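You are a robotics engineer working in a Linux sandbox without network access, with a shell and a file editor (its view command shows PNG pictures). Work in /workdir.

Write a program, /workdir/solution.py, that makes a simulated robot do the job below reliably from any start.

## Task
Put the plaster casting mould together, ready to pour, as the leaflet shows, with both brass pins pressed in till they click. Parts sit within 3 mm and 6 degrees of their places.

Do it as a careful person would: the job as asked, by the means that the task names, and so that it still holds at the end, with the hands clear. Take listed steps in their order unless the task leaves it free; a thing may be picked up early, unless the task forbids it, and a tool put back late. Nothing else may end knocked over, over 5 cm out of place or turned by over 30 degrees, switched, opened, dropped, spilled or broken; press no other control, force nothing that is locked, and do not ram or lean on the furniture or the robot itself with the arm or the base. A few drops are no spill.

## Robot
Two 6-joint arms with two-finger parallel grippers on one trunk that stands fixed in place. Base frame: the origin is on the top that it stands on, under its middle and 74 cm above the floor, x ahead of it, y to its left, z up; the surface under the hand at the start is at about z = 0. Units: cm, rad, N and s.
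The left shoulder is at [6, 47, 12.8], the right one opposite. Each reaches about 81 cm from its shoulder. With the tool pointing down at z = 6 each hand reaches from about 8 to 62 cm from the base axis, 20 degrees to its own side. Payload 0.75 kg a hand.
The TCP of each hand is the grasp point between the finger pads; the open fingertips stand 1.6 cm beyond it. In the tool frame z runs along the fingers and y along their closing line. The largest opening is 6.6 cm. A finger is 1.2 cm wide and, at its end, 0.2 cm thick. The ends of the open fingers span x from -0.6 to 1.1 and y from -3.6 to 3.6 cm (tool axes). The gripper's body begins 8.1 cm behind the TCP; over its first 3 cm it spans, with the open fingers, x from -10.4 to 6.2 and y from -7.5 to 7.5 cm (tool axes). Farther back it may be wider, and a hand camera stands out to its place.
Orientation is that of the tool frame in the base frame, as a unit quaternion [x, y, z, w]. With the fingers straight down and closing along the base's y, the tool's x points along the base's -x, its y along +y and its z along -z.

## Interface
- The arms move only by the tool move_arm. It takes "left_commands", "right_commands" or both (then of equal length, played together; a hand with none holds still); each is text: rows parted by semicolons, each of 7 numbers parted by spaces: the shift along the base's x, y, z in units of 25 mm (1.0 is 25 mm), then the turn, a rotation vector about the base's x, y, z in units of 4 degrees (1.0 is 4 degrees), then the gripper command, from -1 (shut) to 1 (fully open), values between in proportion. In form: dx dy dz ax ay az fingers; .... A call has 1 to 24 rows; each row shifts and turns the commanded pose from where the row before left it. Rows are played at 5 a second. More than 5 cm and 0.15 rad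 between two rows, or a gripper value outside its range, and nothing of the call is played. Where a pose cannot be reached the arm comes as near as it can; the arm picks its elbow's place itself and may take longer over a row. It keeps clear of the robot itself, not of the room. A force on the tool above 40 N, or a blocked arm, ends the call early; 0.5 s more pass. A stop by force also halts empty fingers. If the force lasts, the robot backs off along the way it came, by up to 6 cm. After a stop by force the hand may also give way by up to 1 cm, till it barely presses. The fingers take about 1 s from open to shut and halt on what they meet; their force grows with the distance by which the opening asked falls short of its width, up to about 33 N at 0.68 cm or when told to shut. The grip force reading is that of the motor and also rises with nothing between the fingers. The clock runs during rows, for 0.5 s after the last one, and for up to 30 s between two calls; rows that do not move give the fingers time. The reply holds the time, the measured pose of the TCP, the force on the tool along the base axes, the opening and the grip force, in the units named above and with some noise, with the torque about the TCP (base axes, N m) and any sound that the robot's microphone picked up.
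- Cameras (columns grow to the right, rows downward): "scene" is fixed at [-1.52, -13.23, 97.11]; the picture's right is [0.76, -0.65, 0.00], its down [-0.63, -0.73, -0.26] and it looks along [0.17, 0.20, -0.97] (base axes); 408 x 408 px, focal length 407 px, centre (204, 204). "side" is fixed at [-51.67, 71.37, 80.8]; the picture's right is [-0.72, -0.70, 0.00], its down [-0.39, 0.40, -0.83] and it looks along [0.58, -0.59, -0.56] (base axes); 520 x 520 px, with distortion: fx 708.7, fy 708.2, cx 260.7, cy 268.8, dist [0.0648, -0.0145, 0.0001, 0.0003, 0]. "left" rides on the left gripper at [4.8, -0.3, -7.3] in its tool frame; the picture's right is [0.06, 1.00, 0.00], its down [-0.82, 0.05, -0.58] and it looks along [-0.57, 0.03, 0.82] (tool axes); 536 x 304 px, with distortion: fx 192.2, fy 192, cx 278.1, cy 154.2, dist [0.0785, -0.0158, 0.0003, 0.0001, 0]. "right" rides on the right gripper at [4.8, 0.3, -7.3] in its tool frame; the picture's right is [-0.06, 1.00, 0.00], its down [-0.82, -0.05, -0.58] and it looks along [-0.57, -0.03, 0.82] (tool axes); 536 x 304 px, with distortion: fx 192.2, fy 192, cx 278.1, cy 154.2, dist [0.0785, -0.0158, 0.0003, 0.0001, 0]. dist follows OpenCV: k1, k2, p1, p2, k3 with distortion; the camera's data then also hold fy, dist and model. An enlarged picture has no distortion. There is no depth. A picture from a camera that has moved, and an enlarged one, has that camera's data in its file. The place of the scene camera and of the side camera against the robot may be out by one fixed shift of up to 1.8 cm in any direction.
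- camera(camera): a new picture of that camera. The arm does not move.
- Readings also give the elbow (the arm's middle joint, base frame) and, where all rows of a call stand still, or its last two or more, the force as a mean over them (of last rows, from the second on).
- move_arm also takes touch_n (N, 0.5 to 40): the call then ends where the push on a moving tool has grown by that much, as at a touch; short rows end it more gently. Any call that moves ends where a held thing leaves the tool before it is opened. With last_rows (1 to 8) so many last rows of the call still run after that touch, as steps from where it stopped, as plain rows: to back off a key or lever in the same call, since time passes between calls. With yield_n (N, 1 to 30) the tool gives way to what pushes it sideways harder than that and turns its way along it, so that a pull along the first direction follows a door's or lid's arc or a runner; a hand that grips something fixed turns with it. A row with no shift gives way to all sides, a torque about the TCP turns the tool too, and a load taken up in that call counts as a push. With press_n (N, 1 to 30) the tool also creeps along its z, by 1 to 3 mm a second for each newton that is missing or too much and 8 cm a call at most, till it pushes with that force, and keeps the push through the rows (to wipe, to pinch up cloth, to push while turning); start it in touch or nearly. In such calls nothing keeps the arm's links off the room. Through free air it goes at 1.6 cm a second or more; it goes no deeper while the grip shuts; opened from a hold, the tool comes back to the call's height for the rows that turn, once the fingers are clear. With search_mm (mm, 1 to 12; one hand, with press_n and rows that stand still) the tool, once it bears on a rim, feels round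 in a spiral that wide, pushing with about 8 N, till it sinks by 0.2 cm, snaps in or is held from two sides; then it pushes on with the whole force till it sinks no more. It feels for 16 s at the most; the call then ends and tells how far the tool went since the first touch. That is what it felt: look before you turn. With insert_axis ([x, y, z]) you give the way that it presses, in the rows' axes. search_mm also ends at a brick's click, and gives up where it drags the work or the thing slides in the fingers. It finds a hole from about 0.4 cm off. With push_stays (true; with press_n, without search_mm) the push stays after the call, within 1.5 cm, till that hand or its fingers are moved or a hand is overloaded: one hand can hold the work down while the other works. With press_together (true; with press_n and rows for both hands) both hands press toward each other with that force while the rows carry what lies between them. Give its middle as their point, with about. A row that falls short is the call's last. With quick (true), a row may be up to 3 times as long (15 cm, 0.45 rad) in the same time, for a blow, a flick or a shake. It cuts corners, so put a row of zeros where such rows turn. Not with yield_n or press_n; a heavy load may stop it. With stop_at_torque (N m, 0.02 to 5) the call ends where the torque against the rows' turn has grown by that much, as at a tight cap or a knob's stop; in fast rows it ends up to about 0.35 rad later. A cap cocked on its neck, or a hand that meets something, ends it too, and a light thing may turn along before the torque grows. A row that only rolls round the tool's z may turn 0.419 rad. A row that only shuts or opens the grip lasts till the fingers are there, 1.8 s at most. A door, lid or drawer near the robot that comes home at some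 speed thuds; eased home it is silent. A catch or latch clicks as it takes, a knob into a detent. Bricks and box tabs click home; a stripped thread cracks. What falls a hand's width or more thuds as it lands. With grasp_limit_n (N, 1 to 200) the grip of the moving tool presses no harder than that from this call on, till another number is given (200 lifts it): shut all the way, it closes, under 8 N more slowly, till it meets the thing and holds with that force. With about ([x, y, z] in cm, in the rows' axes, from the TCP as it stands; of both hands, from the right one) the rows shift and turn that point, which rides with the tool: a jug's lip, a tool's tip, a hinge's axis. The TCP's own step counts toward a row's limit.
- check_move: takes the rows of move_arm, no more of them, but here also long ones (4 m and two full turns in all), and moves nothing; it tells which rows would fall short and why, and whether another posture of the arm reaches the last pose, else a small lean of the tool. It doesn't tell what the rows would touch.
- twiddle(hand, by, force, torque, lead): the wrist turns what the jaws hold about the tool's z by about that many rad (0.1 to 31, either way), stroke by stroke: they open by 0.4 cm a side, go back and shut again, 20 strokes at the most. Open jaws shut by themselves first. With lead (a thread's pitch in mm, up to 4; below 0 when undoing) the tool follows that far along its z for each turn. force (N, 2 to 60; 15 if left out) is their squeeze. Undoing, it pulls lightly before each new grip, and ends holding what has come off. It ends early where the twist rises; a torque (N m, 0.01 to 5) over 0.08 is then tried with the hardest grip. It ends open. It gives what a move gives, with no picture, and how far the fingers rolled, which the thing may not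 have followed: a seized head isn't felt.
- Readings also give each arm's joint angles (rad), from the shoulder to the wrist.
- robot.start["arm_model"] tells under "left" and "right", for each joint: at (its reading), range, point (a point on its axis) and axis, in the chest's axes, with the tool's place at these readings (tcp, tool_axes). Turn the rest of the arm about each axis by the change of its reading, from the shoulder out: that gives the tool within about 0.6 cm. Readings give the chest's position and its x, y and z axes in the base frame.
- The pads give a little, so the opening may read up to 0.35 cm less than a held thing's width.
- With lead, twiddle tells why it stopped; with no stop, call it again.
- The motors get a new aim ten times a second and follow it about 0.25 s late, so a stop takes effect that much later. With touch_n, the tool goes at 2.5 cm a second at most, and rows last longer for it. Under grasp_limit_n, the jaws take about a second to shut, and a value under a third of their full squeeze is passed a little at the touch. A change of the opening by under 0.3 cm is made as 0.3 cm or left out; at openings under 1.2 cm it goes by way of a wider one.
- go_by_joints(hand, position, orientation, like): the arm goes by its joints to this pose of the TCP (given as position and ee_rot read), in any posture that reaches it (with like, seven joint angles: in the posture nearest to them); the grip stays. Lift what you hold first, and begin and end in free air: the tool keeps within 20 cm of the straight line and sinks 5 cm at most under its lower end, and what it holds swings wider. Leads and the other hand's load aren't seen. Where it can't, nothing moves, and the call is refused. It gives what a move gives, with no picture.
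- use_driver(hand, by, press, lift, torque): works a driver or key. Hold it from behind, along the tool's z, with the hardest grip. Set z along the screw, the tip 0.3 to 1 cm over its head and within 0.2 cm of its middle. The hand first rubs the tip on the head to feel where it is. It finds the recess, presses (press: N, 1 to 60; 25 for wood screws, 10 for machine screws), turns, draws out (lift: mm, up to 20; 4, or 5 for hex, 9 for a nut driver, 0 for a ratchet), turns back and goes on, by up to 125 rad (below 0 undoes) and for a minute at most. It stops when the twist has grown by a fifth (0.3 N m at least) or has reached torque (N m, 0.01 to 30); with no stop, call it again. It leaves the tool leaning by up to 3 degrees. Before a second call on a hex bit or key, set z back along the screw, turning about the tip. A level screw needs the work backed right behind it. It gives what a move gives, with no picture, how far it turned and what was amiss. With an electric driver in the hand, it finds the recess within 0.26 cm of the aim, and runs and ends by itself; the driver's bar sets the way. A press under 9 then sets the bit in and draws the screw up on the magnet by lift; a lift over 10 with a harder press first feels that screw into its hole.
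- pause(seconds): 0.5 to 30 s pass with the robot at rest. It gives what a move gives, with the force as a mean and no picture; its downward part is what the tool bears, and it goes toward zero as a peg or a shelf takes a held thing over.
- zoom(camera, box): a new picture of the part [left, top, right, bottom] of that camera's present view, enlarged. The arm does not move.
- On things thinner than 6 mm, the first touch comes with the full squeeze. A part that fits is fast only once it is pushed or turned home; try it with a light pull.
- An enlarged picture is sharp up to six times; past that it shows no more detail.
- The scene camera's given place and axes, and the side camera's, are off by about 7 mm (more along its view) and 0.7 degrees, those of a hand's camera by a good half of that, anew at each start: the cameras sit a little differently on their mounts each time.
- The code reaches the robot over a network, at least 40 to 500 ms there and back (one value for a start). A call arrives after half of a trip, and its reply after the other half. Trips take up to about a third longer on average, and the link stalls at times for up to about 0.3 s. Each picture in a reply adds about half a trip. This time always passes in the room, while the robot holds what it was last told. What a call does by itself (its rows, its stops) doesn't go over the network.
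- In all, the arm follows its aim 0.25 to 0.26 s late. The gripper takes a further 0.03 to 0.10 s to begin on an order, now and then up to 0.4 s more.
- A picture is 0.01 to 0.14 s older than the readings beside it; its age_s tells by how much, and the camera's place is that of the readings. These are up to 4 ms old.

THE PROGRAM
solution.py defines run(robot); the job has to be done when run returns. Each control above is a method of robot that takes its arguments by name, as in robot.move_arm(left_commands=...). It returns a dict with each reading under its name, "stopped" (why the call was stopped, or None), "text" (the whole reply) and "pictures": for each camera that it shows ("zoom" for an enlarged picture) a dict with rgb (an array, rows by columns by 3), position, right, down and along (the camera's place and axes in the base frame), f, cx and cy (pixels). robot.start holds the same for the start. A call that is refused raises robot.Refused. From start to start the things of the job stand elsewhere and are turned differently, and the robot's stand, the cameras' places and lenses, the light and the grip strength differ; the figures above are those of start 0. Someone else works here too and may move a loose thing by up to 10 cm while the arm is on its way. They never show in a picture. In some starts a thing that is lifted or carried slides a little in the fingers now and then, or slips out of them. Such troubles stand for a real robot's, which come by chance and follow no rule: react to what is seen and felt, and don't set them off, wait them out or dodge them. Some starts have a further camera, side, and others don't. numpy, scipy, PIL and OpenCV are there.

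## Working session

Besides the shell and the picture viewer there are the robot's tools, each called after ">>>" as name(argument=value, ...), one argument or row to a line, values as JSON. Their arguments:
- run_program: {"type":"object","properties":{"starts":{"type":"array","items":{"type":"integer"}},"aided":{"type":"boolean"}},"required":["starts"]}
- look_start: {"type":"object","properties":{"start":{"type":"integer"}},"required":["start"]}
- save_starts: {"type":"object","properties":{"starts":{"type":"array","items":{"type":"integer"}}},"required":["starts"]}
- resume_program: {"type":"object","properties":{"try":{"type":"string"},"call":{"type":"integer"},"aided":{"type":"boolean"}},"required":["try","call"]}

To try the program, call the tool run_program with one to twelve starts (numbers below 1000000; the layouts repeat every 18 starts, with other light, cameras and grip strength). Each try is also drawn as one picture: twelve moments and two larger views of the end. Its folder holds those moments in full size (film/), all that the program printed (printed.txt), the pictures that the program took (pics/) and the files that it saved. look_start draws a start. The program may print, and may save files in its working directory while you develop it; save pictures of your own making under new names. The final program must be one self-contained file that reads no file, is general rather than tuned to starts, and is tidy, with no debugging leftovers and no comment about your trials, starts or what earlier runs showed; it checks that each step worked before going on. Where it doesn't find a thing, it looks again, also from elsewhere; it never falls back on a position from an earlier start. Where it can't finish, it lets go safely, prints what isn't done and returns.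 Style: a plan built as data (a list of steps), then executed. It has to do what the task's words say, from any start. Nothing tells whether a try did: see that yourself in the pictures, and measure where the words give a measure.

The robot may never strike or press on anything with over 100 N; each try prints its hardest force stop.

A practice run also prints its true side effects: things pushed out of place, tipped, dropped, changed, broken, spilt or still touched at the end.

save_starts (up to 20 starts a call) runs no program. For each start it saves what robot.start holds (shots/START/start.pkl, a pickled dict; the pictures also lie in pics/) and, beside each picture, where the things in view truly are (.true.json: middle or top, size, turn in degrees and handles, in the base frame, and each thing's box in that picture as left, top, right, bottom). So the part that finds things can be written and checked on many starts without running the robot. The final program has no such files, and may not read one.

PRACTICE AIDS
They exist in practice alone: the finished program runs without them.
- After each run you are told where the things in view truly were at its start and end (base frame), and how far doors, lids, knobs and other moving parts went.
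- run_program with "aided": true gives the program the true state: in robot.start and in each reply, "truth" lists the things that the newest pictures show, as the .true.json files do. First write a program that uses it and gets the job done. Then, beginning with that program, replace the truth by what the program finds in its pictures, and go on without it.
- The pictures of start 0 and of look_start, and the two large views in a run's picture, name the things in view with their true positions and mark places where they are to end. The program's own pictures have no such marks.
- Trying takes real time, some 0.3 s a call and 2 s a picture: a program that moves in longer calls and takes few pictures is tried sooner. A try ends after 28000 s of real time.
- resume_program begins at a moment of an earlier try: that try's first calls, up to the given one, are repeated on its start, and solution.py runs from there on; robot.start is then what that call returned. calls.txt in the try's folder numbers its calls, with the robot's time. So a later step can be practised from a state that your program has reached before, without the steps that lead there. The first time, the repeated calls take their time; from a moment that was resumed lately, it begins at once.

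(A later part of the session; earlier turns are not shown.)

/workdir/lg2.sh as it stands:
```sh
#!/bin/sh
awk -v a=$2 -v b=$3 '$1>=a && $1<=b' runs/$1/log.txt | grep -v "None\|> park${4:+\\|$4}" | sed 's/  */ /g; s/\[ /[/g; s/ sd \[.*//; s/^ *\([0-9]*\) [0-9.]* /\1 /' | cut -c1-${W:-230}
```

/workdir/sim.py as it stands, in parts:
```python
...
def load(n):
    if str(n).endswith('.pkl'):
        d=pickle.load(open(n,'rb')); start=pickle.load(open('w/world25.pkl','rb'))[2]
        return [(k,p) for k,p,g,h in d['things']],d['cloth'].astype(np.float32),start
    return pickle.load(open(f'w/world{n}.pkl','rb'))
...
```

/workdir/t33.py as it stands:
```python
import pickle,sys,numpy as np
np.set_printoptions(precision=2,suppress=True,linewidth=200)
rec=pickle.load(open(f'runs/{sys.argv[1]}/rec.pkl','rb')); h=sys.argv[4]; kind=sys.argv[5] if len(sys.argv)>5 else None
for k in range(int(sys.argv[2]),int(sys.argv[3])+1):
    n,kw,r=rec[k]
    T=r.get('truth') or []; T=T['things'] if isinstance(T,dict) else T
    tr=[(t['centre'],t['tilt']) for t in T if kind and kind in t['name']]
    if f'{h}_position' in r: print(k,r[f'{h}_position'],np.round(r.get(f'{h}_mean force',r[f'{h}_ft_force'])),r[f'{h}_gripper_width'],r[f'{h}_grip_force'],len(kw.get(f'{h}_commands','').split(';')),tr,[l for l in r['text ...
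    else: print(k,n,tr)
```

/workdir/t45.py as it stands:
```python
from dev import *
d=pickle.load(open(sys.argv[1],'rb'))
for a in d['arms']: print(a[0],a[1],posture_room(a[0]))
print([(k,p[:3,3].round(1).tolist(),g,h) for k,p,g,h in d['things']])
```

```bash
cd /workdir; W=170 sh lg2.sh 025_start223 776 822 identify | head -70; echo ....; W=170 sh lg2.sh 025_start223 917 960 identify | head -90
```

```text
776 o321 scene clamp True q0.44 seen0.95 d5 mm [-4.1 -2.4 0.2] deg [1.2 -0.8 -0.4]
776 > forget clamp@[43.5 -52.6 2. ]
776 TROUBLE the clamp is not where it was thought to be
776 > take_stock
776 > get_clear right
777 > get_clear left
777 > survey False
788 o322 scene foot True q0.84 seen0.21 d0 mm [0. 0. 0.] deg [-0. 0. -0.]
788 o322 scene pin True q0.84 seen0.15 d0 mm [-0. 0. 0.] deg [0. -0. 0.]
788 o323 scene funnel True q0.91 seen1.00 d0 mm [-0. -0.1 -0. ] deg [-0. -0.1 0. ]
788 o324 scene half True q0.60 seen0.98 d0 mm [-0. -0. 0.] deg [-0. 0. -0.]
788 o325 scene half True q0.52 seen0.94 d0 mm [0. -0. -0.] deg [-0. 0. -0.]
788 o326 scene collar True q0.84 seen1.00 d0 mm [-0. 0. 0.] deg [0. 0. 0.1]
788 o327 scene clamp True q0.84 seen0.82 d0 mm [-0.1 0. 0. ] deg [-0.1 -0.1 -0. ]
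788 o327 scene pin True q0.82 seen0.15 d0 mm [0. 0. -0.] deg [-0. -0. -0.]
796 o327 side foot True q0.67 seen0.13 d0 mm [-0. 0. -0.] deg [0. 0. 0.1]
796 o328 side funnel True q0.86 seen1.00 d0 mm [-0. 0. 0.] deg [-0.1 -0. -0. ]
796 o328 side half True q0.60 seen0.13 d0 mm [-0. -0.1 -0. ] deg [0. -0. -0.]
796 o329 side half True q0.48 seen0.95 d0 mm [0. 0. 0.] deg [0. -0. 0.]
796 o330 side collar True q0.80 seen0.92 d0 mm [-0.1 0. 0. ] deg [-0. 0. 0.]
796 o331 side clamp True q0.86 seen0.75 d0 mm [0.1 0.1 0. ] deg [-0. -0. -0.]
796 o331 side pin True q0.84 seen0.15 d0 mm [0. -0. -0.] deg [-0. 0. 0.]
800 > search [clamp]
800 > travel right P([47. -6.7 18.6] z[0.64 -0. -0.77] x[0.77 -0. 0.64]) 6.60
802 jaws 6.60 -> 6.59
803 o332 right foot True q0.67 seen0.16 d11 mm [4. -5.5 1.8] deg [-0.5 -0.4 -0.4]
803 o332 right pin True q0.74 seen0.08 d0 mm [0.2 -0.2 -0. ] deg [0. 0. -0.]
803 o333 right half True q0.50 seen0.92 d0 mm [-0. 0. -0.] deg [0. -0.1 0.1]
803 o334 right half True q0.49 seen0.89 d0 mm [0. 0. 0.1] deg [-0.1 -0. 0. ]
803 o335 right collar True q0.79 seen0.56 d0 mm [0. -0. -0.] deg [0. -0. 0.]
803 o336 right clamp True q0.80 seen0.97 d0 mm [-0.1 -0.1 -0. ] deg [0.1 -0.1 -0. ]
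803 o336 right pin True q0.78 seen0.15 d0 mm [0.1 0.1 0. ] deg [0. 0. 0.]
803 > travel left P([53.4 6.5 14.1] z[0.15 -0.85 -0.5 ] x[0.09 -0.49 0.87]) 6.60
808 jaws 6.60 -> 6.36
809 o337 left foot True q0.76 seen0.26 d1 mm [-1. -0.1 -0.3] deg [0. -0. -0.2]
809 o337 left pin True q0.76 seen0.15 d0 mm [-0.1 0.1 -0.3] deg [-0. -0. 0.]
809 o338 left half True q0.52 seen0.82 d1 mm [-0. -0.1 0.5] deg [-0. -0. 0.]
809 o339 left collar True q0.89 seen1.00 d1 mm [0.4 0.3 0.2] deg [0. -0. -0.1]
809 o340 left clamp True q0.78 seen0.75 d2 mm [0.6 -0.2 0.4] deg [-0.1 -0.2 -0.2]
809 o341 left clamp True q0.84 seen0.75 d8 mm [-1. -10.6 23. ] deg [4. 0.4 0.5]
809 tell_apart left clamp@[50.5 -5.4 8.5] [0. -0.01 1. ] -> [0. -0.01 1. ] ambiguous
809 adopt clamp@[50.5 -5.4 8.5] tilt 1
809 > travel left P([46.6 -0.7 16.4] z[0.49 -0.41 -0.77] x[0.59 -0.49 0.64]) 6.60
812 jaws 6.60 -> 6.36
813 o342 left clamp True q0.70 seen0.62 d11 mm [-6.5 -20.5 -9.5] deg [7.8 -1.4 7.3]
813 > advance second clamp
813 > make_sure clamp@[50.1 -6.2 8.3]
813 > travel right P([43.4 -6.3 14.7] z[0.64 0. -0.77] x[-0.77 0. -0.64]) 6.60
817 jaws 6.60 -> 6.59
818 o342 right clamp True q0.83 seen0.13 d7 mm [1.2 -2.6 -5.1] deg [-6.2 -0.6 -0.3]
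818 tell_apart right clamp@[50.2 -6.4 7.9] [-0.01 -0.05 1. ] -> [-0.01 -0.05 1. ] 
818 > make_sure clamp@[50.2 -6.4 7.9]
818 > pick T(clamp@[50.2 -6.4 7.9] cost 13.4 right lean 23 w3.1 stop P([58. -33.8 1.2] z[0. 0. 1.] x[0. 1. 0.]))
818 > travel right P([48. -6.8 14.8] z[0.4 0.06 -0.91] x[-0.91 -0.02 -0.4 ]) 4.00
819 jaws 4.00 -> 4.0
820 jaws 4.00 -> 4.0
821 o342 right clamp True q0.64 seen0.02 d0 mm [2.8 -1. -2.7] deg [-1.6 -1.1 -2.9]
821 o343 right foot True q0.80 seen0.21 d1 mm [0.6 0.3 0.2] deg [0.1 -0.2 -0. ]
821 o344 right half True q0.63 seen0.82 d0 mm [0.1 -0.1 -0.2] deg [-0. -0. 0.]
821 o345 right half True q0.65 seen0.82 d0 mm [0. -0.1 -0.1] deg [-0. -0.1 0. ]
821 o346 right collar True q0.75 seen1.00 d0 mm [0. 0.1 0.3] deg [0.1 0.1 0. ]
821 o346 right clamp True q0.83 seen0.03 d0 mm [0.1 -0.1 -0. ] deg [0. 0.1 -0. ]
822 settle 1 calls miss mm [0.6 -0.6 0.8] 0.5deg
....
917 o366 scene foot True q0.94 seen0.21 d0 mm [0. 0.1 0.1] deg [-0. 0. -0.1]
917 o367 scene clamp True q0.85 seen0.97 d3 mm [-0.6 0.7 0.1] deg [0. -0.1 -0.4]
917 SITS second clamp [1.3 -0.3 0.4] 0.2deg TRUE [1. -1. 0.] t0 footerr [-3. -5. 0.]
917 > advance collar
917 > make_sure collar@[52.5 7.2 2.8]
917 > pick T(collar@[52.5 7.2 2.8] cost 3.5 left lean 53 w5.4 )
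917 > travel left P([52.4 11.7 6.8] z[0.02 -0.8 -0.6 ] x[-0.01 0.6 -0.8 ]) 6.60
921 jaws 6.60 -> 6.36
922 o368 left collar True q0.64 seen1.00 d1 mm [1. -0.1 0.4] deg [-0.2 0.5 0.1]
922 o368 left foot True q0.56 seen0.10 d0 mm [-0.4 -0.2 0.1] deg [-0. 0.1 -0.1]
922 o368 left pin True q0.56 seen0.11 d0 mm [0. 0. 0.] deg [0. -0. 0.]
922 o369 left funnel True q0.73 seen0.87 d0 mm [0. -0.2 0.2] deg [-0.1 0. -0. ]
922 o370 left half True q0.52 seen0.89 d0 mm [0. -0. -0.2] deg [0. 0.1 0. ]
922 o371 left clamp False q0.09 seen0.74 d1 mm [0.5 -0. 0. ] deg [-0. -0.2 -0.1]
922 o372 left clamp True q0.86 seen0.57 d0 mm [-0.2 -0.1 -0.2] deg [-0. 0. 0.1]
923 o373 scene clamp False q0.05 seen0.82 d1 mm [0.3 -0. -0.1] deg [0. 0.1 0. ]
924 o374 side clamp False q0.15 seen0.77 d2 mm [0.1 0.3 0.3] deg [-0.1 0. 0. ]
924 TROUBLE the clamp seems to have been moved
924 > take_stock
924 > get_clear right
924 > get_clear left
925 > survey False
936 o375 scene foot True q0.85 seen0.21 d0 mm [0.1 0.1 0. ] deg [-0. 0. -0.]
936 o375 scene pin True q0.83 seen0.15 d0 mm [-0. 0. 0.] deg [0. -0. 0.]
936 o376 scene funnel True q0.91 seen1.00 d0 mm [-0. -0.1 -0. ] deg [-0. -0.1 0. ]
936 o377 scene half True q0.60 seen0.94 d0 mm [0. 0.1 -0. ] deg [-0. 0. 0.]
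936 o378 scene half True q0.52 seen0.89 d2 mm [-0.4 0.1 0.1] deg [0. -0. 0.]
936 o379 scene collar True q0.83 seen1.00 d1 mm [-0.3 -0.1 0.1] deg [-0. -0.1 0.1]
936 o380 scene clamp False q0.06 seen0.82 d0 mm [0. 0. -0.] deg [-0. -0. -0.]
936 o380 scene pin True q0.82 seen0.15 d0 mm [0. -0. -0.] deg [-0. -0. 0.]
936 o381 scene clamp True q0.77 seen0.97 d0 mm [0.1 0. -0. ] deg [-0.1 0. -0.1]
936 > forget clamp@[50.3 -6.7 7.8]
944 o381 side foot True q0.68 seen0.11 d0 mm [0.1 0. -0. ] deg [0. 0. 0.]
944 o382 side funnel True q0.86 seen1.00 d0 mm [0. 0. -0.] deg [-0.1 0. -0. ]
944 o382 side half True q0.62 seen0.13 d0 mm [0. -0. -0.] deg [0. -0. 0.]
944 o383 side half True q0.50 seen0.94 d2 mm [-0.4 0. 0.1] deg [0. 0. 0.]
944 o384 side collar True q0.82 seen0.90 d0 mm [-0.1 -0. -0. ] deg [0. -0.1 0. ]
944 o384 side pin True q0.84 seen0.15 d0 mm [0. 0. -0.] deg [-0. 0. 0.]
944 o385 side clamp True q0.81 seen0.77 d0 mm [0.2 0. 0.1] deg [0. 0.1 -0.1]
948 o386 side clamp True q0.70 seen1.00 d2 mm [11.5 -4.3 -4.1] deg [-0.3 -0.4 -1.2]
948 tell_apart side clamp@[34.5 -49.2 4.2] [-0.05 -0. 1. ] -> [-0.05 -0. 1. ] ambiguous
948 adopt clamp@[34.5 -49.2 4.2] tilt 3
948 > advance first clamp
948 > make_sure clamp@[33.6 -48.8 2. ]
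948 > travel right P([34.6 -42.2 8.3] z[-0.11 -0.63 -0.77] x[0.13 0.75 -0.64]) 6.60
950 jaws 6.60 -> 6.59
951 o387 right clamp False q0.21 seen1.00 d0 mm [-0.4 0. 0.1] deg [0.1 0.1 0.1]
952 o388 scene clamp False q0.22 seen0.97 d0 mm [0.9 -0.3 -0.1] deg [0.4 0.1 0.1]
953 o389 side clamp True q0.60 seen1.00 d1 mm [1.1 -0.6 -0.2] deg [0.6 -0.1 0. ]
953 > forget clamp@[33.7 -48.9 2. ]
953 TROUBLE the clamp is not where it was thought to be
953 > take_stock
953 > get_clear right
953 > get_clear left
953 > survey True
955 > doubt_all
```

```bash
cd /workdir; W=200 sh lg2.sh 025_start230 650 668 identify | head -50; python3 t33.py 025_start230 655 669 right; python3 t45.py runs/025_start230/world0668.pkl
```

```text
650 settle 4 calls miss mm [0.3 0. 0.3] 0.6deg
656 push 1.20 lim 7 -> 1.19 0,2,-2.1|-4,-1,2 1,4,-2.3|-4,-2,2 2,6,-3.6|-4,-2,2 3,7,-5.0|-4,-2,2 4,9,-5.4|-4,-2,2 5,9,-6.3|-4,-2,2
656 push 0.00 lim 4 -> 0.00 
657 jaws 0.00 -> 1.73
659 o288 right clamp True q0.92 seen1.00 d3 mm [-1. 2.1 0. ] deg [-0.7 0.8 -0.1]
659 > put right G([60.58 -8.02 5.76])
659 > travel right P([61.1 -10.1 16. ] z[0.01 0.87 -0.49] x[-0. -0.49 -0.87])
661 o289 right clamp True q0.90 seen1.00 d2 mm [-0.1 0.2 -0.6] deg [-0.5 -0.2 -0.3]
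661 o290 right half True q0.65 seen0.21 d2 mm [0.9 0.1 0.5] deg [0.1 0.1 0. ]
661 o290 right half True q0.51 seen0.05 d0 mm [0. -0.1 -0.1] deg [0. 0.1 0. ]
662 o290 scene foot True q0.88 seen0.15 d0 mm [-0.1 0.1 0. ] deg [-0. 0. -0.]
662 o291 scene half True q0.78 seen0.45 d2 mm [0.3 0.4 0. ] deg [-0. 0.1 0. ]
662 o292 scene half True q0.64 seen0.89 d1 mm [0.1 -0.1 -0.1] deg [0. 0.1 0.2]
662 o293 scene clamp True q0.84 seen0.92 d5 mm [0.1 -1.4 -0. ] deg [-0.5 0.1 0.1]
663 o294 side foot True q0.85 seen0.33 d0 mm [0. -0.1 0. ] deg [0. -0. -0.1]
663 o294 side half True q0.74 seen0.15 d0 mm [0.1 0.1 -0.1] deg [-0. 0. -0.]
663 o295 side half True q0.60 seen0.97 d1 mm [0.1 -0.1 0.1] deg [-0. 0.1 0.1]
663 o296 side clamp True q0.88 seen1.00 d2 mm [0.3 -0. -0.3] deg [-0.4 0.1 -0.8]
668 TROUBLE something is in the way of the right hand
668 > take_stock
668 > get_clear right
655 [39.68, -30.54, 5.63] [-4. -2.  2.] 2.69 0.1 3 [] []
656 [39.74, -30.47, 5.54] [-4. -2.  2.] 2.69 0.0 3 [] []
657 [39.79, -30.47, 5.54] [-4. -2.  1.] 1.73 22.9 4 [] []
658 [39.52, -30.48, 9.44] [-1. -0. -5.] 1.73 22.8 12 [] []
659 camera []
660 [60.92, -10.08, 14.87] [-13.  -5.  -2.] 1.73 22.9 22 [] []
661 camera []
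662 zoom []
663 zoom []
664 [60.79, -10.31, 14.72] [-11.  -3.  -1.] 1.73 22.4 3 [] []
665 [60.62, -10.0, 14.8] [-9. -4. -1.] 1.73 22.7 3 [] []
666 [60.84, -10.01, 14.91] [ 1. -0. -0.] 1.73 23.0 3 [] []
667 [60.82, -9.98, 14.93] [5. 1. 0.] 1.73 22.9 3 [] []
668 [60.6, -10.05, 14.07] [ 0. -0. -0.] 1.73 22.7 3 [] []
669 [60.6, -10.06, 14.07] [-5. -2. -1.] 1.73 23.2 4 [] []
[ 0.34  1.    0.57  1.03  1.3  -1.35] [-0.   -0.    0.    0.01  0.   -0.02] 0.06599149988073227
[-0.44 -0.01  1.18  0.    1.94 -0.45] [ 0.   -0.   -0.   -0.01  0.01 -0.  ] 0.1848257175464172
[('foot', [55.5, -7.9, 1.2], None, None), ('board', [51.4, -7.9, -0.0], None, None), ('leaflet', [24.8, -0.4, 0.1], None, None), ('funnel', [50.7, 12.4, 1.2], None, None), ('half', [55.5, -8.0, 4.0], 'second half', None), ('half', [55.5, -7.9, 4.0], 'first half', None), ('collar', [42.9, 16.6, 1.2], None, None), ('clamp', [50.3, -7.9, 5.7], 'first clamp', None), ('clamp', [60.4, -8.1, 9.8], None, 'right'), ('pin', [55.5, -2.5, 2.6], 'first pin', None), ('pin', [55.4, -13.3, 2.6], 'second pin', None)]
```

```bash
cd /workdir; W=200 sh lg2.sh 025_start222 803 820 identify | grep -v " o[0-9]"| head -50; python3 t33.py 025_start222 808 821 right; python3 t45.py runs/025_start222/world0820.pkl
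```

```text
803 settle 5 calls miss mm [0.8 0.3 0.3] 0.5deg
808 push 1.18 lim 7 -> 1.20 -0,1,-1.4|8,-2,-2 -1,4,-3.1|10,-2,-3 -1,7,-3.7|9,-2,-4 -1,9,-4.3|9,-2,-3 -1,11,-5.1|8,-2,-3
808 push 0.00 lim 4 -> 0.00 
809 jaws 0.00 -> 1.74
811 > put right G([61.01 -7.67 5.74])
811 > travel right P([61.5 -9.9 15.6] z[-0.02 0.97 -0.26] x[-0.01 -0.26 -0.97])
820 TROUBLE something is in the way of the right hand
820 > take_stock
820 > get_clear right
808 [58.46, -36.65, 5.43] [ 8. -2. -3.] 2.64 0.0 3 [] []
809 [58.49, -36.62, 5.5] [ 8. -2. -1.] 1.74 33.1 4 [] []
810 [58.43, -36.6, 9.29] [-1.  0. -4.] 1.74 32.9 9 [] []
811 camera []
812 [60.72, -10.03, 15.02] [-10.  -3.  -0.] 1.74 32.8 14 [] []
813 camera []
814 zoom []
815 zoom []
816 [60.86, -10.04, 14.44] [13.  3. -2.] 1.74 32.9 3 [] []
817 [60.81, -9.91, 14.9] [15.  5. -2.] 1.74 33.1 3 [] []
818 [60.74, -9.9, 15.03] [-3. -1. -3.] 1.74 32.9 3 [] []
819 [60.82, -9.89, 15.07] [ 3.  0. -3.] 1.74 32.6 3 [] []
820 [60.75, -9.91, 14.65] [ 6.  2. -0.] 1.74 32.4 6 [] []
821 [60.74, -9.91, 14.63] [ 6.  2. -0.] 1.74 32.8 4 [] []
[ 0.31  0.99  0.72  1.33  1.26 -1.62] [ 0.    0.   -0.01 -0.   -0.02  0.03] 0.16031033854504462
[-0.46 -0.01  1.18  0.01  1.95 -0.46] [-0.02  0.   -0.    0.03 -0.    0.  ] 0.17403885311606526
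[('foot', [55.9, -7.7, 1.2], None, None), ('pin', [55.9, -2.3, 2.6], 'first pin', None), ('board', [51.9, -7.7, -0.0], None, None), ('leaflet', [22.8, -2.5, 0.1], None, None), ('funnel', [49.3, 17.1, 2.0], None, None), ('half', [55.9, -7.6, 4.0], 'second half', None), ('half', [55.9, -7.6, 4.0], 'first half', None), ('collar', [46.6, 10.3, 1.2], None, None), ('clamp', [50.8, -7.7, 5.7], 'first clamp', None), ('clamp', [61.0, -7.7, 10.6], None, 'right'), ('pin', [55.9, -13.1, 2.6], 'second pin', None)]
```

```bash
cd /workdir; cat > t47.py <<'E'
import pickle,sys,numpy as np
np.set_printoptions(precision=3,suppress=True,linewidth=200)
rec=pickle.load(open(f'runs/{sys.argv[1]}/rec.pkl','rb')); h=sys.argv[4]
for k in range(int(sys.argv[2]),int(sys.argv[3])+1):
    n,kw,r=rec[k]
    if f'{h}_commands' in kw:
        rows=np.array([[float(x) for x in s.split()] for s in kw[f'{h}_commands'].split(';')])
        print(k,'cmd',(rows[:,:3].sum(0)*2.5).round(2),(rows[:,3:6].sum(0)*4).round(1),'pos',r[f'{h}_position'],np.delete(r[f'{h}_joint angles'],2),r[f'{h}_ft_force'],r[f'{h}_torque'], r[f'{h}_elbow'])
E
python3 t47.py 025_start230 658 669 right; python3 t47.py 025_start222 810 821 right;  python3 t47.py 025_start222 884 896 right; python3 t47.py 025_start230 710 721 right
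```

```text
658 cmd [-0.08 -0.12  4.57] [ 0.1 -0.2 -0.5] pos [39.52, -30.48, 9.44] [ 0.168 -0.075  2.539  1.92   0.607 -2.37 ] [-1.4, -0.9, -4.9] [0.04, -0.03, 0.05] [9.6, -46.4, 43.19]
660 cmd [20.66 20.73  5.87] [-2.9 -5.4 41.3] pos [60.92, -10.08, 14.87] [ 0.346  0.974  0.586  1.004  1.271 -1.349] [-11.8, -4.6, -1.6] [0.08, -0.06, -0.04] [32.49, -37.41, 24.7]
664 cmd [ 0.08 -0.61 -0.2 ] [1.5 0.7 1.3] pos [60.79, -10.31, 14.72] [ 0.335  1.     0.555  1.033  1.307 -1.358] [-11.0, -3.5, -0.3] [-0.07, -0.03, -0.05] [32.89, -37.6, 23.99]
665 cmd [-0.4   0.64  0.21] [ 0.2 -0.2  0.6] pos [60.62, -10.0, 14.8] [ 0.342  1.     0.553  1.033  1.307 -1.358] [-12.2, -3.9, -2.9] [0.01, -0.03, 0.0] [32.81, -37.5, 24.0]
666 cmd [ 0.13 -0.08  0.2 ] [-0.5  0.1 -0.6] pos [60.84, -10.01, 14.91] [ 0.342  1.002  0.539  1.023  1.302 -1.349] [5.5, 1.8, 0.1] [0.03, 0.01, 0.11] [32.8, -37.4, 23.9]
667 cmd [-0.06  0.04  0.02] [0.2 0.3 0.1] pos [60.82, -9.98, 14.93] [ 0.342  1.002  0.541  1.026  1.302 -1.347] [5.3, 0.8, 0.6] [-0.06, -0.09, 0.01] [32.8, -37.4, 23.9]
668 cmd [ 0.03 -0.31 -1.08] [-0.8  1.1 -0.4] pos [60.6, -10.05, 14.07] [ 0.342  1.002  0.565  1.026  1.302 -1.347] [-5.3, -2.1, -1.3] [0.13, -0.12, -0.06] [32.8, -37.4, 23.9]
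669 cmd [0. 0. 0.] [0. 0. 0.] pos [60.6, -10.06, 14.07] [ 0.342  1.004  0.564  1.026  1.302 -1.347] [-6.0, -0.5, -1.1] [0.1, -0.08, -0.04] [32.8, -37.4, 23.9]
810 cmd [ 0.01 -0.02  4.42] [-0.1 -0.5  0. ] pos [58.43, -36.6, 9.29] [-0.168  0.871  1.157  1.258  1.627 -2.072] [-1.6, 0.2, -4.8] [-0.07, -0.08, -0.05] [32.4, -51.51, 27.61]
812 cmd [ 2.09 26.68  5.03] [0.9 2.3 0.8] pos [60.72, -10.03, 15.02] [ 0.309  1.005  0.689  1.335  1.285 -1.632] [-7.9, -2.8, -1.6] [-0.08, -0.05, 0.07] [33.19, -38.3, 23.8]
816 cmd [-0.2  -0.02  0.6 ] [-0.7  0.2 -1.1] pos [60.86, -10.04, 14.44] [ 0.309  1.004  0.707  1.333  1.265 -1.618] [14.3, 4.2, -1.7] [0.05, -0.02, 0.06] [33.12, -38.28, 23.9]
817 cmd [0.   0.08 0.56] [ 0.2 -0.7  0.1] pos [60.81, -9.91, 14.9] [ 0.312  0.993  0.712  1.332  1.26  -1.618] [14.5, 3.9, -3.3] [0.04, 0.03, 0.05] [32.99, -38.28, 24.2]
818 cmd [0.02 0.01 0.16] [ 0.1 -0.4  0. ] pos [60.74, -9.9, 15.03] [ 0.312  0.995  0.703  1.328  1.267 -1.611] [-3.8, -1.2, -2.7] [-0.1, -0.01, -0.04] [33.01, -38.3, 24.11]
819 cmd [0.09 0.01 0.19] [ 0.1 -0.3 -0.2] pos [60.82, -9.89, 15.07] [ 0.312  0.993  0.705  1.328  1.262 -1.613] [4.4, 0.5, -2.6] [-0.15, 0.02, 0.03] [33.0, -38.3, 24.22]
820 cmd [-0.06 -0.24 -2.05] [-0.8  2.5 -0.1] pos [60.75, -9.91, 14.65] [ 0.312  0.991  0.721  1.33   1.258 -1.621] [6.1, 2.7, -0.1] [0.05, -0.05, -0.12] [33.0, -38.3, 24.22]
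821 cmd [0. 0. 0.] [0. 0. 0.] pos [60.74, -9.91, 14.63] [ 0.312  0.991  0.723  1.33   1.258 -1.621] [5.8, 1.6, -0.6] [0.03, -0.06, -0.05] [33.0, -38.3, 24.22]
884 cmd [0.07 0.   0.03] [-0.  -0.3 -0.2] pos [60.81, -10.07, 13.42] [ 0.298  1.063  0.826  1.689  1.309 -1.911] [2.6, 1.1, -3.5] [0.05, 0.07, 0.04] [33.8, -38.4, 22.21]
885 cmd [0.02 0.   0.09] [ 0.  -0.2 -0. ] pos [60.81, -10.07, 13.45] [ 0.298  1.061  0.826  1.688  1.307 -1.911] [0.6, -0.5, -4.7] [0.09, 0.05, 0.05] [33.8, -38.4, 22.21]
886 cmd [ 0.02 -0.   -0.11] [-0.1  0.2 -0.1] pos [60.84, -10.06, 13.5] [ 0.298  1.061  0.824  1.688  1.306 -1.911] [-2.0, -1.4, -3.5] [0.05, 0.01, 0.03] [33.8, -38.4, 22.21]
887 cmd [-0.03 -0.    0.  ] [ 0.  -0.1  0.1] pos [60.83, -10.05, 13.55] [ 0.298  1.061  0.824  1.688  1.306 -1.913] [4.3, 0.4, -2.9] [0.03, 0.07, 0.03] [33.8, -38.39, 22.29]
889 cmd [ 0.22 -0.47 -1.94] [-0.5  1.6  0.4] pos [60.66, -10.12, 13.22] [ 0.298  1.066  0.822  1.682  1.318 -1.918] [-8.9, -2.4, 1.0] [0.0, 0.04, -0.12] [33.9, -38.4, 22.1]
891 cmd [-0.01  0.01 -0.23] [-0.4  0.5  0.1] pos [60.64, -10.17, 12.91] [ 0.297  1.072  0.82   1.679  1.319 -1.909] [-12.3, -3.6, 1.1] [0.0, -0.06, -0.1] [33.91, -38.49, 21.89]
892 cmd [-0.02  0.01 -0.13] [-0.1  0.2  0.2] pos [60.62, -10.17, 12.83] [ 0.297  1.073  0.817  1.677  1.321 -1.906] [-12.3, -3.2, 2.0] [0.05, -0.03, -0.12] [33.91, -38.49, 21.89]
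893 cmd [ 0.    0.   -0.11] [ 0.   0.1 -0. ] pos [60.62, -10.17, 12.83] [ 0.297  1.073  0.817  1.677  1.321 -1.906] [-11.7, -3.0, 1.8] [0.01, -0.02, -0.13] [33.91, -38.49, 21.89]
894 cmd [ 0.    0.   -0.17] [-0.   0.2  0. ] pos [60.7, -10.13, 12.73] [ 0.297  1.084  0.803  1.676  1.325 -1.894] [-13.0, -2.9, 3.3] [0.06, 0.0, -0.05] [34.01, -38.4, 21.6]
895 cmd [-0.27  0.18  0.4 ] [0.2 0.2 0.3] pos [60.66, -10.13, 12.71] [ 0.297  1.082  0.806  1.679  1.325 -1.895] [5.0, 1.7, -1.0] [-0.11, 0.04, -0.03] [34.01, -38.4, 21.6]
896 cmd [0. 0. 0.] [0. 0. 0.] pos [60.65, -10.13, 12.69] [ 0.297  1.082  0.806  1.679  1.325 -1.895] [4.7, 0.9, 0.2] [-0.13, 0.03, -0.06] [34.01, -38.4, 21.6]
710 cmd [-1.65  4.05 -4.38] [2.9 0.8 3.4] pos [60.81, -10.15, 14.85] [ 0.298  1.005  0.826  1.583  1.272 -1.805] [1.0, 0.7, 1.1] [-0.06, 0.08, 0.12] [33.3, -38.59, 23.9]
714 cmd [ 0.28 -0.74  0.26] [0.1 1.3 0.7] pos [60.91, -10.63, 14.62] [ 0.288  1.026  0.791  1.573  1.302 -1.77 ] [-12.0, -3.6, 0.3] [0.02, -0.08, -0.05] [33.6, -38.8, 23.21]
715 cmd [-0.32  0.54  0.6 ] [ 0.3 -0.4  0.8] pos [60.9, -10.46, 15.19] [ 0.29   1.028  0.775  1.573  1.306 -1.752] [-12.2, -4.4, 0.2] [0.03, -0.06, -0.05] [33.6, -38.8, 23.21]
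716 cmd [-0.26  0.07 -2.44] [-0.2  0.3 -0.3] pos [60.75, -10.37, 13.4] [ 0.293  1.045  0.799  1.585  1.304 -1.805] [1.7, 0.6, 1.4] [-0.09, 0.03, 0.08] [33.71, -38.61, 22.71]
717 cmd [-0.07  0.02  0.87] [ 0.3 -0.8 -0.2] pos [60.67, -10.4, 13.07] [ 0.293  1.045  0.808  1.587  1.302 -1.81 ] [9.0, 2.3, -0.6] [-0.09, 0.03, 0.07] [33.71, -38.61, 22.71]
718 cmd [-0.04  0.08  0.32] [ 0.  -0.3  0. ] pos [60.64, -10.32, 13.01] [ 0.295  1.045  0.81   1.587  1.3   -1.81 ] [7.4, 0.9, -3.2] [0.0, 0.03, 0.09] [33.71, -38.61, 22.71]
719 cmd [-0.02 -0.01  0.58] [ 0.2 -0.5 -0. ] pos [60.66, -10.31, 13.13] [ 0.295  1.044  0.813  1.588  1.299 -1.813] [14.1, 3.9, -4.1] [-0.05, 0.06, 0.07] [33.7, -38.61, 22.79]
720 cmd [ 0.3  -0.29 -1.39] [-0.4  1.3  0.1] pos [60.66, -10.31, 13.12] [ 0.295  1.042  0.812  1.583  1.299 -1.808] [-11.9, -3.7, -0.1] [0.02, -0.07, -0.07] [33.7, -38.61, 22.79]
721 cmd [0. 0. 0.] [0. 0. 0.] pos [60.67, -10.31, 13.13] [ 0.295  1.044  0.812  1.583  1.299 -1.808] [-11.0, -3.2, 0.7] [0.03, -0.07, -0.09] [33.7, -38.61, 22.79]
```

```bash
cd /workdir; cat devlog.py; cat replay.py; cat dev.py; grep -n "^ *66[0-8] " runs/025_start230/log.txt | cut -c1-200 | grep -v " o2"
```

```text
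# ================================================================== practice logging (not in the final program)
import time as _time, pickle as _pickle, traceback as _tb, os as _os
np.set_printoptions(precision=2, suppress=True, linewidth=200)
_LOG = open("log.txt", "w"); _S = dict(n=0, t=0.0, img=0, depth=0, w=None, truth={}); _REC = []
def _log(*a):
    print(f"{_S['n']:4d} {_S['t']:6.1f} " + "  " * _S['depth'] + " ".join(str(x) for x in a), file=_LOG, flush=True)
def _short(a):
    if isinstance(a, Thing): return f"{a.kind.name}@{np.round(a.middle, 1)}"
    if isinstance(a, (Arm, Camera, Kind)) or type(a).__name__ == "Step": return a.name
    if isinstance(a, Transfer):
        return f"T({_short(a.thing)} cost {a.cost:.1f} {a.arm.name} lean {np.degrees(np.arccos(-a.grasp.pose[2, 2])):.0f} w{a.grasp.width} {'stop ' + _short(a.stops[0]) if len(a.stops) else ''})"
    if isinstance(a, Goal): return f"G({np.round(a.pose[:3, 3], 2)})"
    if isinstance(a, np.ndarray) and a.shape == (4, 4): return f"P({np.round(a[:3, 3], 1)} z{np.round(a[:3, 2], 2)} x{np.round(a[:3, 0], 2)})"
    if isinstance(a, np.ndarray) and a.ndim == 3: return f"{len(a)} poses"
    if isinstance(a, set): a = list(a)
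    if isinstance(a, View): return "view"
    if isinstance(a, float): return f"{a:.2f}"
    if isinstance(a, (list, tuple)): return "[" + ",".join(_short(x) for x in a) + "]"
    return str(a)
def _dump():
    w = _S['w']
    _pickle.dump(dict(things=[(t.kind.name, t.pose, t.goal and t.goal.step.name, t.parent.name if t.parent in w.arms else None) for t in w.things], cloth=w.heaps().astype(np.float16),
        arms=[(a.q, a.offsets, a.width, a.grasp and a.grasp.width, a.camera.local) for a in w.arms]), open(f"world{_S['n']:04d}.pkl", "wb"))
def _true(thing):
    T = _S['truth']; f = T.get("foot"); c = [t for t in T.get(thing.kind.name, []) if np.linalg.norm(np.array(t["centre"]) - thing.middle) < 6]
    if not f or not c: return ""
    t = min(c, key=lambda t: np.linalg.norm(np.array(t["centre"]) - f[0]["centre"] - thing.middle + _S['w'].foot.middle))
    d = _S['w'].foot.pose[:3, :3].T @ (np.array(t["centre"]) - f[0]["centre"]) + (0, 0, 1.4) - moved(thing.goal.step.place, thing.kind.shape.centre)
    return f"TRUE {np.round(10 * d)} t{t['tilt']} footerr {np.round(10 * (_S['w'].foot.middle - f[0]['centre']))}"
def _trace(cls, name):
    f = getattr(cls, name)
    def g(self, *a, **k):
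        _log(">", name, *map(_short, a)); _S['depth'] += 1
        try: r = f(self, *a, **k)
        except Trouble as e:
            if not getattr(e, "told", 0): _log("TROUBLE", e); e.told = 1; _dump(); _S.setdefault("troubles", []).append(f"{_S['n']}:{e}")
            raise
        finally: _S['depth'] -= 1
        if r is not None: _log("<", name, _short(r))
        if name == "take_stock": _dump()
        if name == "inspect" or (name == "press" and a[0].clicked): a = (0, a[-1]); _log("SITS", a[1].goal.step.name, np.round(10 * (moved(a[1].local, a[1].kind.shape.centre) - moved(a[1].goal.step.place, a[1].kind.shape.centre)), 1), f"{np.degrees(misfit(a[1].kind, a[1].local, a[1].goal.step.place)[1]):.1f}deg", _true(a[1]))
        return r
    setattr(cls, name, g)
for _c, _ns in ((Worker, "travel calibrate survey search pick put press inspect let_go get_clear set_down make_sure look_again drag lower_and_leave"), (Job, "advance take_stock"), (World, "forget doubt_all")):
    for _n in _ns.split():
        if hasattr(_c, _n): _trace(_c, _n)
def _overlay(view, items, old, screens, text, name):
    c = np.vstack([moved(p, s.corners) for s, p in items]); px = view.project(c)
    lo, hi = np.clip(px.min(0), 0, view.size), np.clip(px.max(0), 0, view.size); m = 0.3 * (hi - lo).max() + 15
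    k = 420 / min((hi - lo).max() + 2 * m, view.size.max()); v = view.cut(lo - m, hi + m, k)
    im = np.ascontiguousarray(v.rgb[..., ::-1]); im = np.clip(im * (190 / max(np.percentile(im, 97), 60)), 0, 255).astype(np.uint8)
    for it, col, r in ((old, (0, 0, 255), 8), (items, (0, 255, 0), 12)):
        for p in expected_edges(v, it, screens).pixels: cv2.circle(im, (int(p[0] * 16), int(p[1] * 16)), r, col, -1, cv2.LINE_AA, 4)
    cv2.putText(im, text, (3, 14), 0, 0.45, (0, 255, 255), 1, cv2.LINE_AA)
    _S['img'] += 1; cv2.imwrite(f"o{_S['img']:04d}_{name}.jpg", im, [cv2.IMWRITE_JPEG_QUALITY, 88])
_align, _observe, _ofing, _adopt, _identify = World.align, World.observe, World.observe_fingers, World.adopt, identify
def _al(self, camera, view, node, items, screens, detail):
    r = _align(self, camera, view, node, items, screens, detail); _S['al'] = (r, items, screens, view.pose); return r
def _ob(self, camera, view, thing, *a, **k):
    _S['al'] = None; r = _observe(self, camera, view, thing, *a, **k)
    if _S['al'] and _S['al'][0][0] is not None:
        (motion, news), items, screens, view.pose = _S['al']; q, seen = quality(view, thing.kind, motion @ items[0][1], screens)
        text = f"{camera.name} {thing.kind.name} {r} q{q:.2f} seen{seen:.2f} d{news[2] @ np.linalg.solve(news[1], news[2]):.0f}"
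        if seen > 0.15 and (thing.kind is not BOARD or not camera.parent):
            _overlay(view, [(s, motion @ p) for s, p in items], items, screens, f"{_S['img'] + 1} c{_S['n']} " + text, thing.kind.name)
        _log(f"o{_S['img']}", text, "mm", np.round(news[2][:3] * 10, 1), "deg", np.round(np.degrees(news[2][3:]), 1), "sd", np.round(np.sqrt(np.diag(news[3]))[:3] * 10, 1))
    return r
def _of(self, arm, view):
    _ofing(self, arm, view); (motion, news), items, screens, view.pose = _S['al']; new = [(s, motion @ p) for s, p in items]
    text = f"fingers {agreement(view, new)[0]:.2f} w{arm.width:.2f}"; _overlay(view, new, items, screens, f"{_S['img'] + 1} " + text, "fingers")
    _log(f"o{_S['img']}", text, np.round(news[2][:3] * 10, 1), "offsets", np.round(arm.offsets * 1000))
def _ad(self, *a):
    t = _adopt(self, *a); _log("adopt", _short(t), f"tilt {np.degrees(np.arccos(t.pose[2, 2])):.0f}"); return t
_tell, _topple = World.tell_apart, World.has_toppled
def _te(self, camera, view, thing):
    z = thing.pose[:3, 2]; _tell(self, camera, view, thing); _log("tell_apart", camera.name, _short(thing), z, "->", thing.pose[:3, 2], "ambiguous" * int(thing.ambiguous))
def _to(self, *a):
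    r = _topple(self, *a)
    if r: _log("TOPPLED", a[2].name)
    return r
World.tell_apart, World.has_toppled = _te, _to
def identify(views, kind, spot, *a):
    r = _identify(views, kind, spot, *a); _log("identify", kind.name, np.round(spot, 1), f"{r[0]:.2f}"); return r
World.align, World.observe, World.observe_fingers, World.adopt = _al, _ob, _of, _ad
_settle, _follow, _set_jaws, _init = Arm.settle, Arm.follow, Arm.set_jaws, World.__init__
def _se(self, pose, within, point=TIP, **k):
    n = _S['n']; _settle(self, pose, within, point, **k)
    _log(f"settle {_S['n'] - n} calls miss mm", np.round(10 * (moved(self.pose, point) - moved(pose, point)), 1), f"{np.degrees(gap(pose, self.pose)[1]):.1f}deg")
_push, _send = Arm.push, Arm.send
def _pu(self, way, depth, limit, point=TIP, **k):
    T = _S['truth']
    if self.held and limit == 5 and T.get("foot") and T.get(self.held.kind.name):
        h = self.held; t = min(T[h.kind.name], key=lambda t: np.linalg.norm(t["centre"] - h.middle))
        e = 10 * (np.array(t["centre"]) - T["foot"][0]["centre"] - h.middle + _S['w'].foot.middle); ray = unit(h.middle - self.camera.pose[:3, 3])
        _log("HELD", h.kind.name, self.name, "true-believed", np.round(e, 1), "ray", ray, "closing", self.pose[:3, 1], f"tilt {t['tilt']} vs {np.degrees(np.arccos(h.pose[2, 2])):.1f}", "axis", h.pose[:3, 2])
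    c = self.clicks; _S['push'] = (moved(self.pose, point), point, []); r = _push(self, way, depth, limit, point, **k)
    _log(f"push {depth:.2f} lim {limit} -> {r:.2f}", "CLICK" * (self.clicks - c), " ".join(_S['push'][2])); _S['push'] = None; return r
def _sn(self, *a, **k):
    _send(self, *a, **k)
    if _S.get('push'):
        p0, point, out = _S['push']; d = 10 * (moved(self.pose, point) - p0); out.append("%.0f,%.0f,%.1f|%.0f,%.0f,%.0f" % (*d, *self.force))
def _sj(self, opening, **k):
    _set_jaws(self, opening, **k); _log(f"jaws {opening:.2f} -> {self.width}")
def _in(self, *a): _init(self, *a); _S['w'] = self
Arm.settle, Arm.push, Arm.send, Arm.set_jaws, World.__init__ = _se, _pu, _sn, _sj, _in
class _Tap:
    def __init__(s, robot): s.r, s.start, s.Refused = robot, robot.start, robot.Refused; s.keep("start", {}, robot.start)
    def keep(s, name, k, r):
        r = dict(r); r["pictures"] = {c: {**p, "rgb": cv2.imencode(".png", p["rgb"])[1]} for c, p in r.get("pictures", {}).items()}; _REC.append((name, k, r))
    def __getattr__(s, name):
        def call(**k):
            r = getattr(s.r, name)(**k); _S['n'] += 1; _S['t'] = r.get("time", _S['t']); s.keep(name, k, r)
            T = r.get("truth") or []; T = T["things"] if isinstance(T, dict) else T
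            for nm in {t["name"].split()[-1] for t in T}: _S['truth'][nm] = [t for t in T if t["name"].split()[-1] == nm]
            if "left_ft_force" in r: _S['F'] = {h: np.round(r.get(h + "_mean force", r[h + "_ft_force"]), 0) for h in ("left", "right")}
            odd = [l for l in r["text"].splitlines() if name not in ("camera", "zoom") and not l.startswith(("time", "left", "right", "chest", "stops so far", "truth"))]
            if odd: _log("TEXT", " | ".join(odd)[:300])
            return r
        return call
_run = run
def run(robot):
    t0 = _time.process_time()
    try: _run(_Tap(robot))
    except Exception: _log(_tb.format_exc()); print(_tb.format_exc()[-250:])
    finally:
        _pickle.dump(_REC, open("rec.pkl", "wb")); w = _S['w']
        for t in w.things: _log("END", _short(t), np.round(t.local[:3, 3], 2) if t.parent else "")
        print(f"cpu {_time.process_time() - t0:.0f}")
"""Replay a recorded try with the program that made it; keep every observation.  python3 replay.py w/sol019.py 019_start12 ..."""
import sys,glob,pickle,os,cv2,numpy as np
src=open(sys.argv[1]).read().split("# ================================================================== practice logging")[0]
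exec(compile(src,'sol','exec'))
class End(BaseException): pass
class Refused(Exception): pass
class R:
    def __init__(s,rec): s.rec,s.n,s.Refused=rec,0,Refused; s.start=s.get(0)
    def get(s,i):
        r=dict(s.rec[i][2]); r['pictures']={c:{**p,'rgb':cv2.imdecode(p['rgb'],1)} for c,p in r['pictures'].items()}; return r
    def __getattr__(s,name):
        def call(**k):
            s.n+=1
            if s.n>=len(s.rec) or s.rec[s.n][0]!=name: raise End()
            return s.get(s.n)
        return call
OBS=World.observe
for run_ in sys.argv[2:]:
    d=glob.glob(f'runs/{run_}')[0]; robot=R(pickle.load(open(d+'/rec.pkl','rb'))); out=[]
    def ob(self,camera,view,thing,*a,**k):
        r=OBS(self,camera,view,thing,*a,**k)
        if thing.kind in PARTS and r is not None:
            v=camera.current(view); f=sys._getframe(1); st=[]
            while f: st.append(f.f_code.co_name); f=f.f_back
            if 'review' not in st:
                px=v.project(moved(thing.pose,thing.kind.shape.corners)); m=3*v.pixels_per_cm(thing.middle); v=v.cut(px.min(0)-m,px.max(0)+m)
                names={id(k.shape):k.name for k in WANTED}|{id(BOARD.tinted):'holders',id(FINGERS[0]):'f0',id(FINGERS[1]):'f1',id(PALM):'palm',id(LINK):'link',id(POLE):'pole'}
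                out.append(dict(n=robot.n,cam=camera.name,kind=thing.kind.name,id=thing.slot.start,r=r,pose=thing.pose,stack=st[:6],view=(v.rgb,v.pose,v.f,v.centre,v.white),screens=[(names[id(s)],p,m) for s,p,m in self.screens(camera,[thing])]))
        return r
    World.observe=ob
    try: run(robot)
    except End: pass
    print(run_,robot.n,len(robot.rec),len(out),flush=True); pickle.dump(out,open(f'w/obs/{run_}.pkl','wb'))
import glob,pickle,sys,os
for _f in sorted(glob.glob('/workdir/src/*.py')): exec(compile(open(_f).read(),_f,'exec'))
np.set_printoptions(precision=2,suppress=True,linewidth=200)
def draw(view,items,screens=(),col=(0,255,0),im=None,k=1):
    if im is None:
        im=np.ascontiguousarray(view.rgb[...,::-1]); im=np.clip(im*(150/np.percentile(im,90)),0,255).astype(np.uint8)
        if k!=1: im=cv2.resize(im,None,fx=k,fy=k,interpolation=cv2.INTER_CUBIC)
    if items:
        e=expected_edges(view,items,screens)
        for p in (e.pixels+.5)*k-.5: cv2.circle(im,(int(p[0]*16),int(p[1]*16)),10,col,-1,cv2.LINE_AA,4)
    return im
def sheet(ims,path,cols=4,size=400):
    out=[]
    for im in ims:
        s=size/max(im.shape[:2]); im=cv2.resize(im,None,fx=s,fy=s,interpolation=cv2.INTER_AREA if s<1 else cv2.INTER_CUBIC); out.append(im)
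    h=max(i.shape[0] for i in out); w=max(i.shape[1] for i in out)
    S=np.zeros((h*((len(out)+cols-1)//cols),w*cols,3),np.uint8)
    for k,im in enumerate(out): S[k//cols*h:k//cols*h+im.shape[0],k%cols*w:k%cols*w+im.shape[1]]=im
    cv2.imwrite(path,S)
def dataset():
    for d in sorted(glob.glob('/workdir/runs/00[78]_*')): yield d,pickle.load(open(d+'/log.pkl','rb'))
def align2d(view,items,cm=3.0,res=10):
    c=moved(items[0][1],items[0][0].centre); s=res/view.pixels_per_cm(c); v=view.cut((0,0),view.size,s); r=int(cm*res)
    maps=np.pad(heading_maps(v),((0,0),(r,r),(r,r))); e=expected_edges(v,items); e.pixels=e.pixels+r
    sc=slide(maps,e,r); i,j=np.unravel_index(sc.argmax(),sc.shape)
    return shift(view.pose[:3,:2]@np.array([j-r,i-r])/res),sc.max()
724: 668 1128.9     TROUBLE something is in the way of the right hand
725: 668 1128.9 > take_stock
726: 668 1128.9   > get_clear right
```

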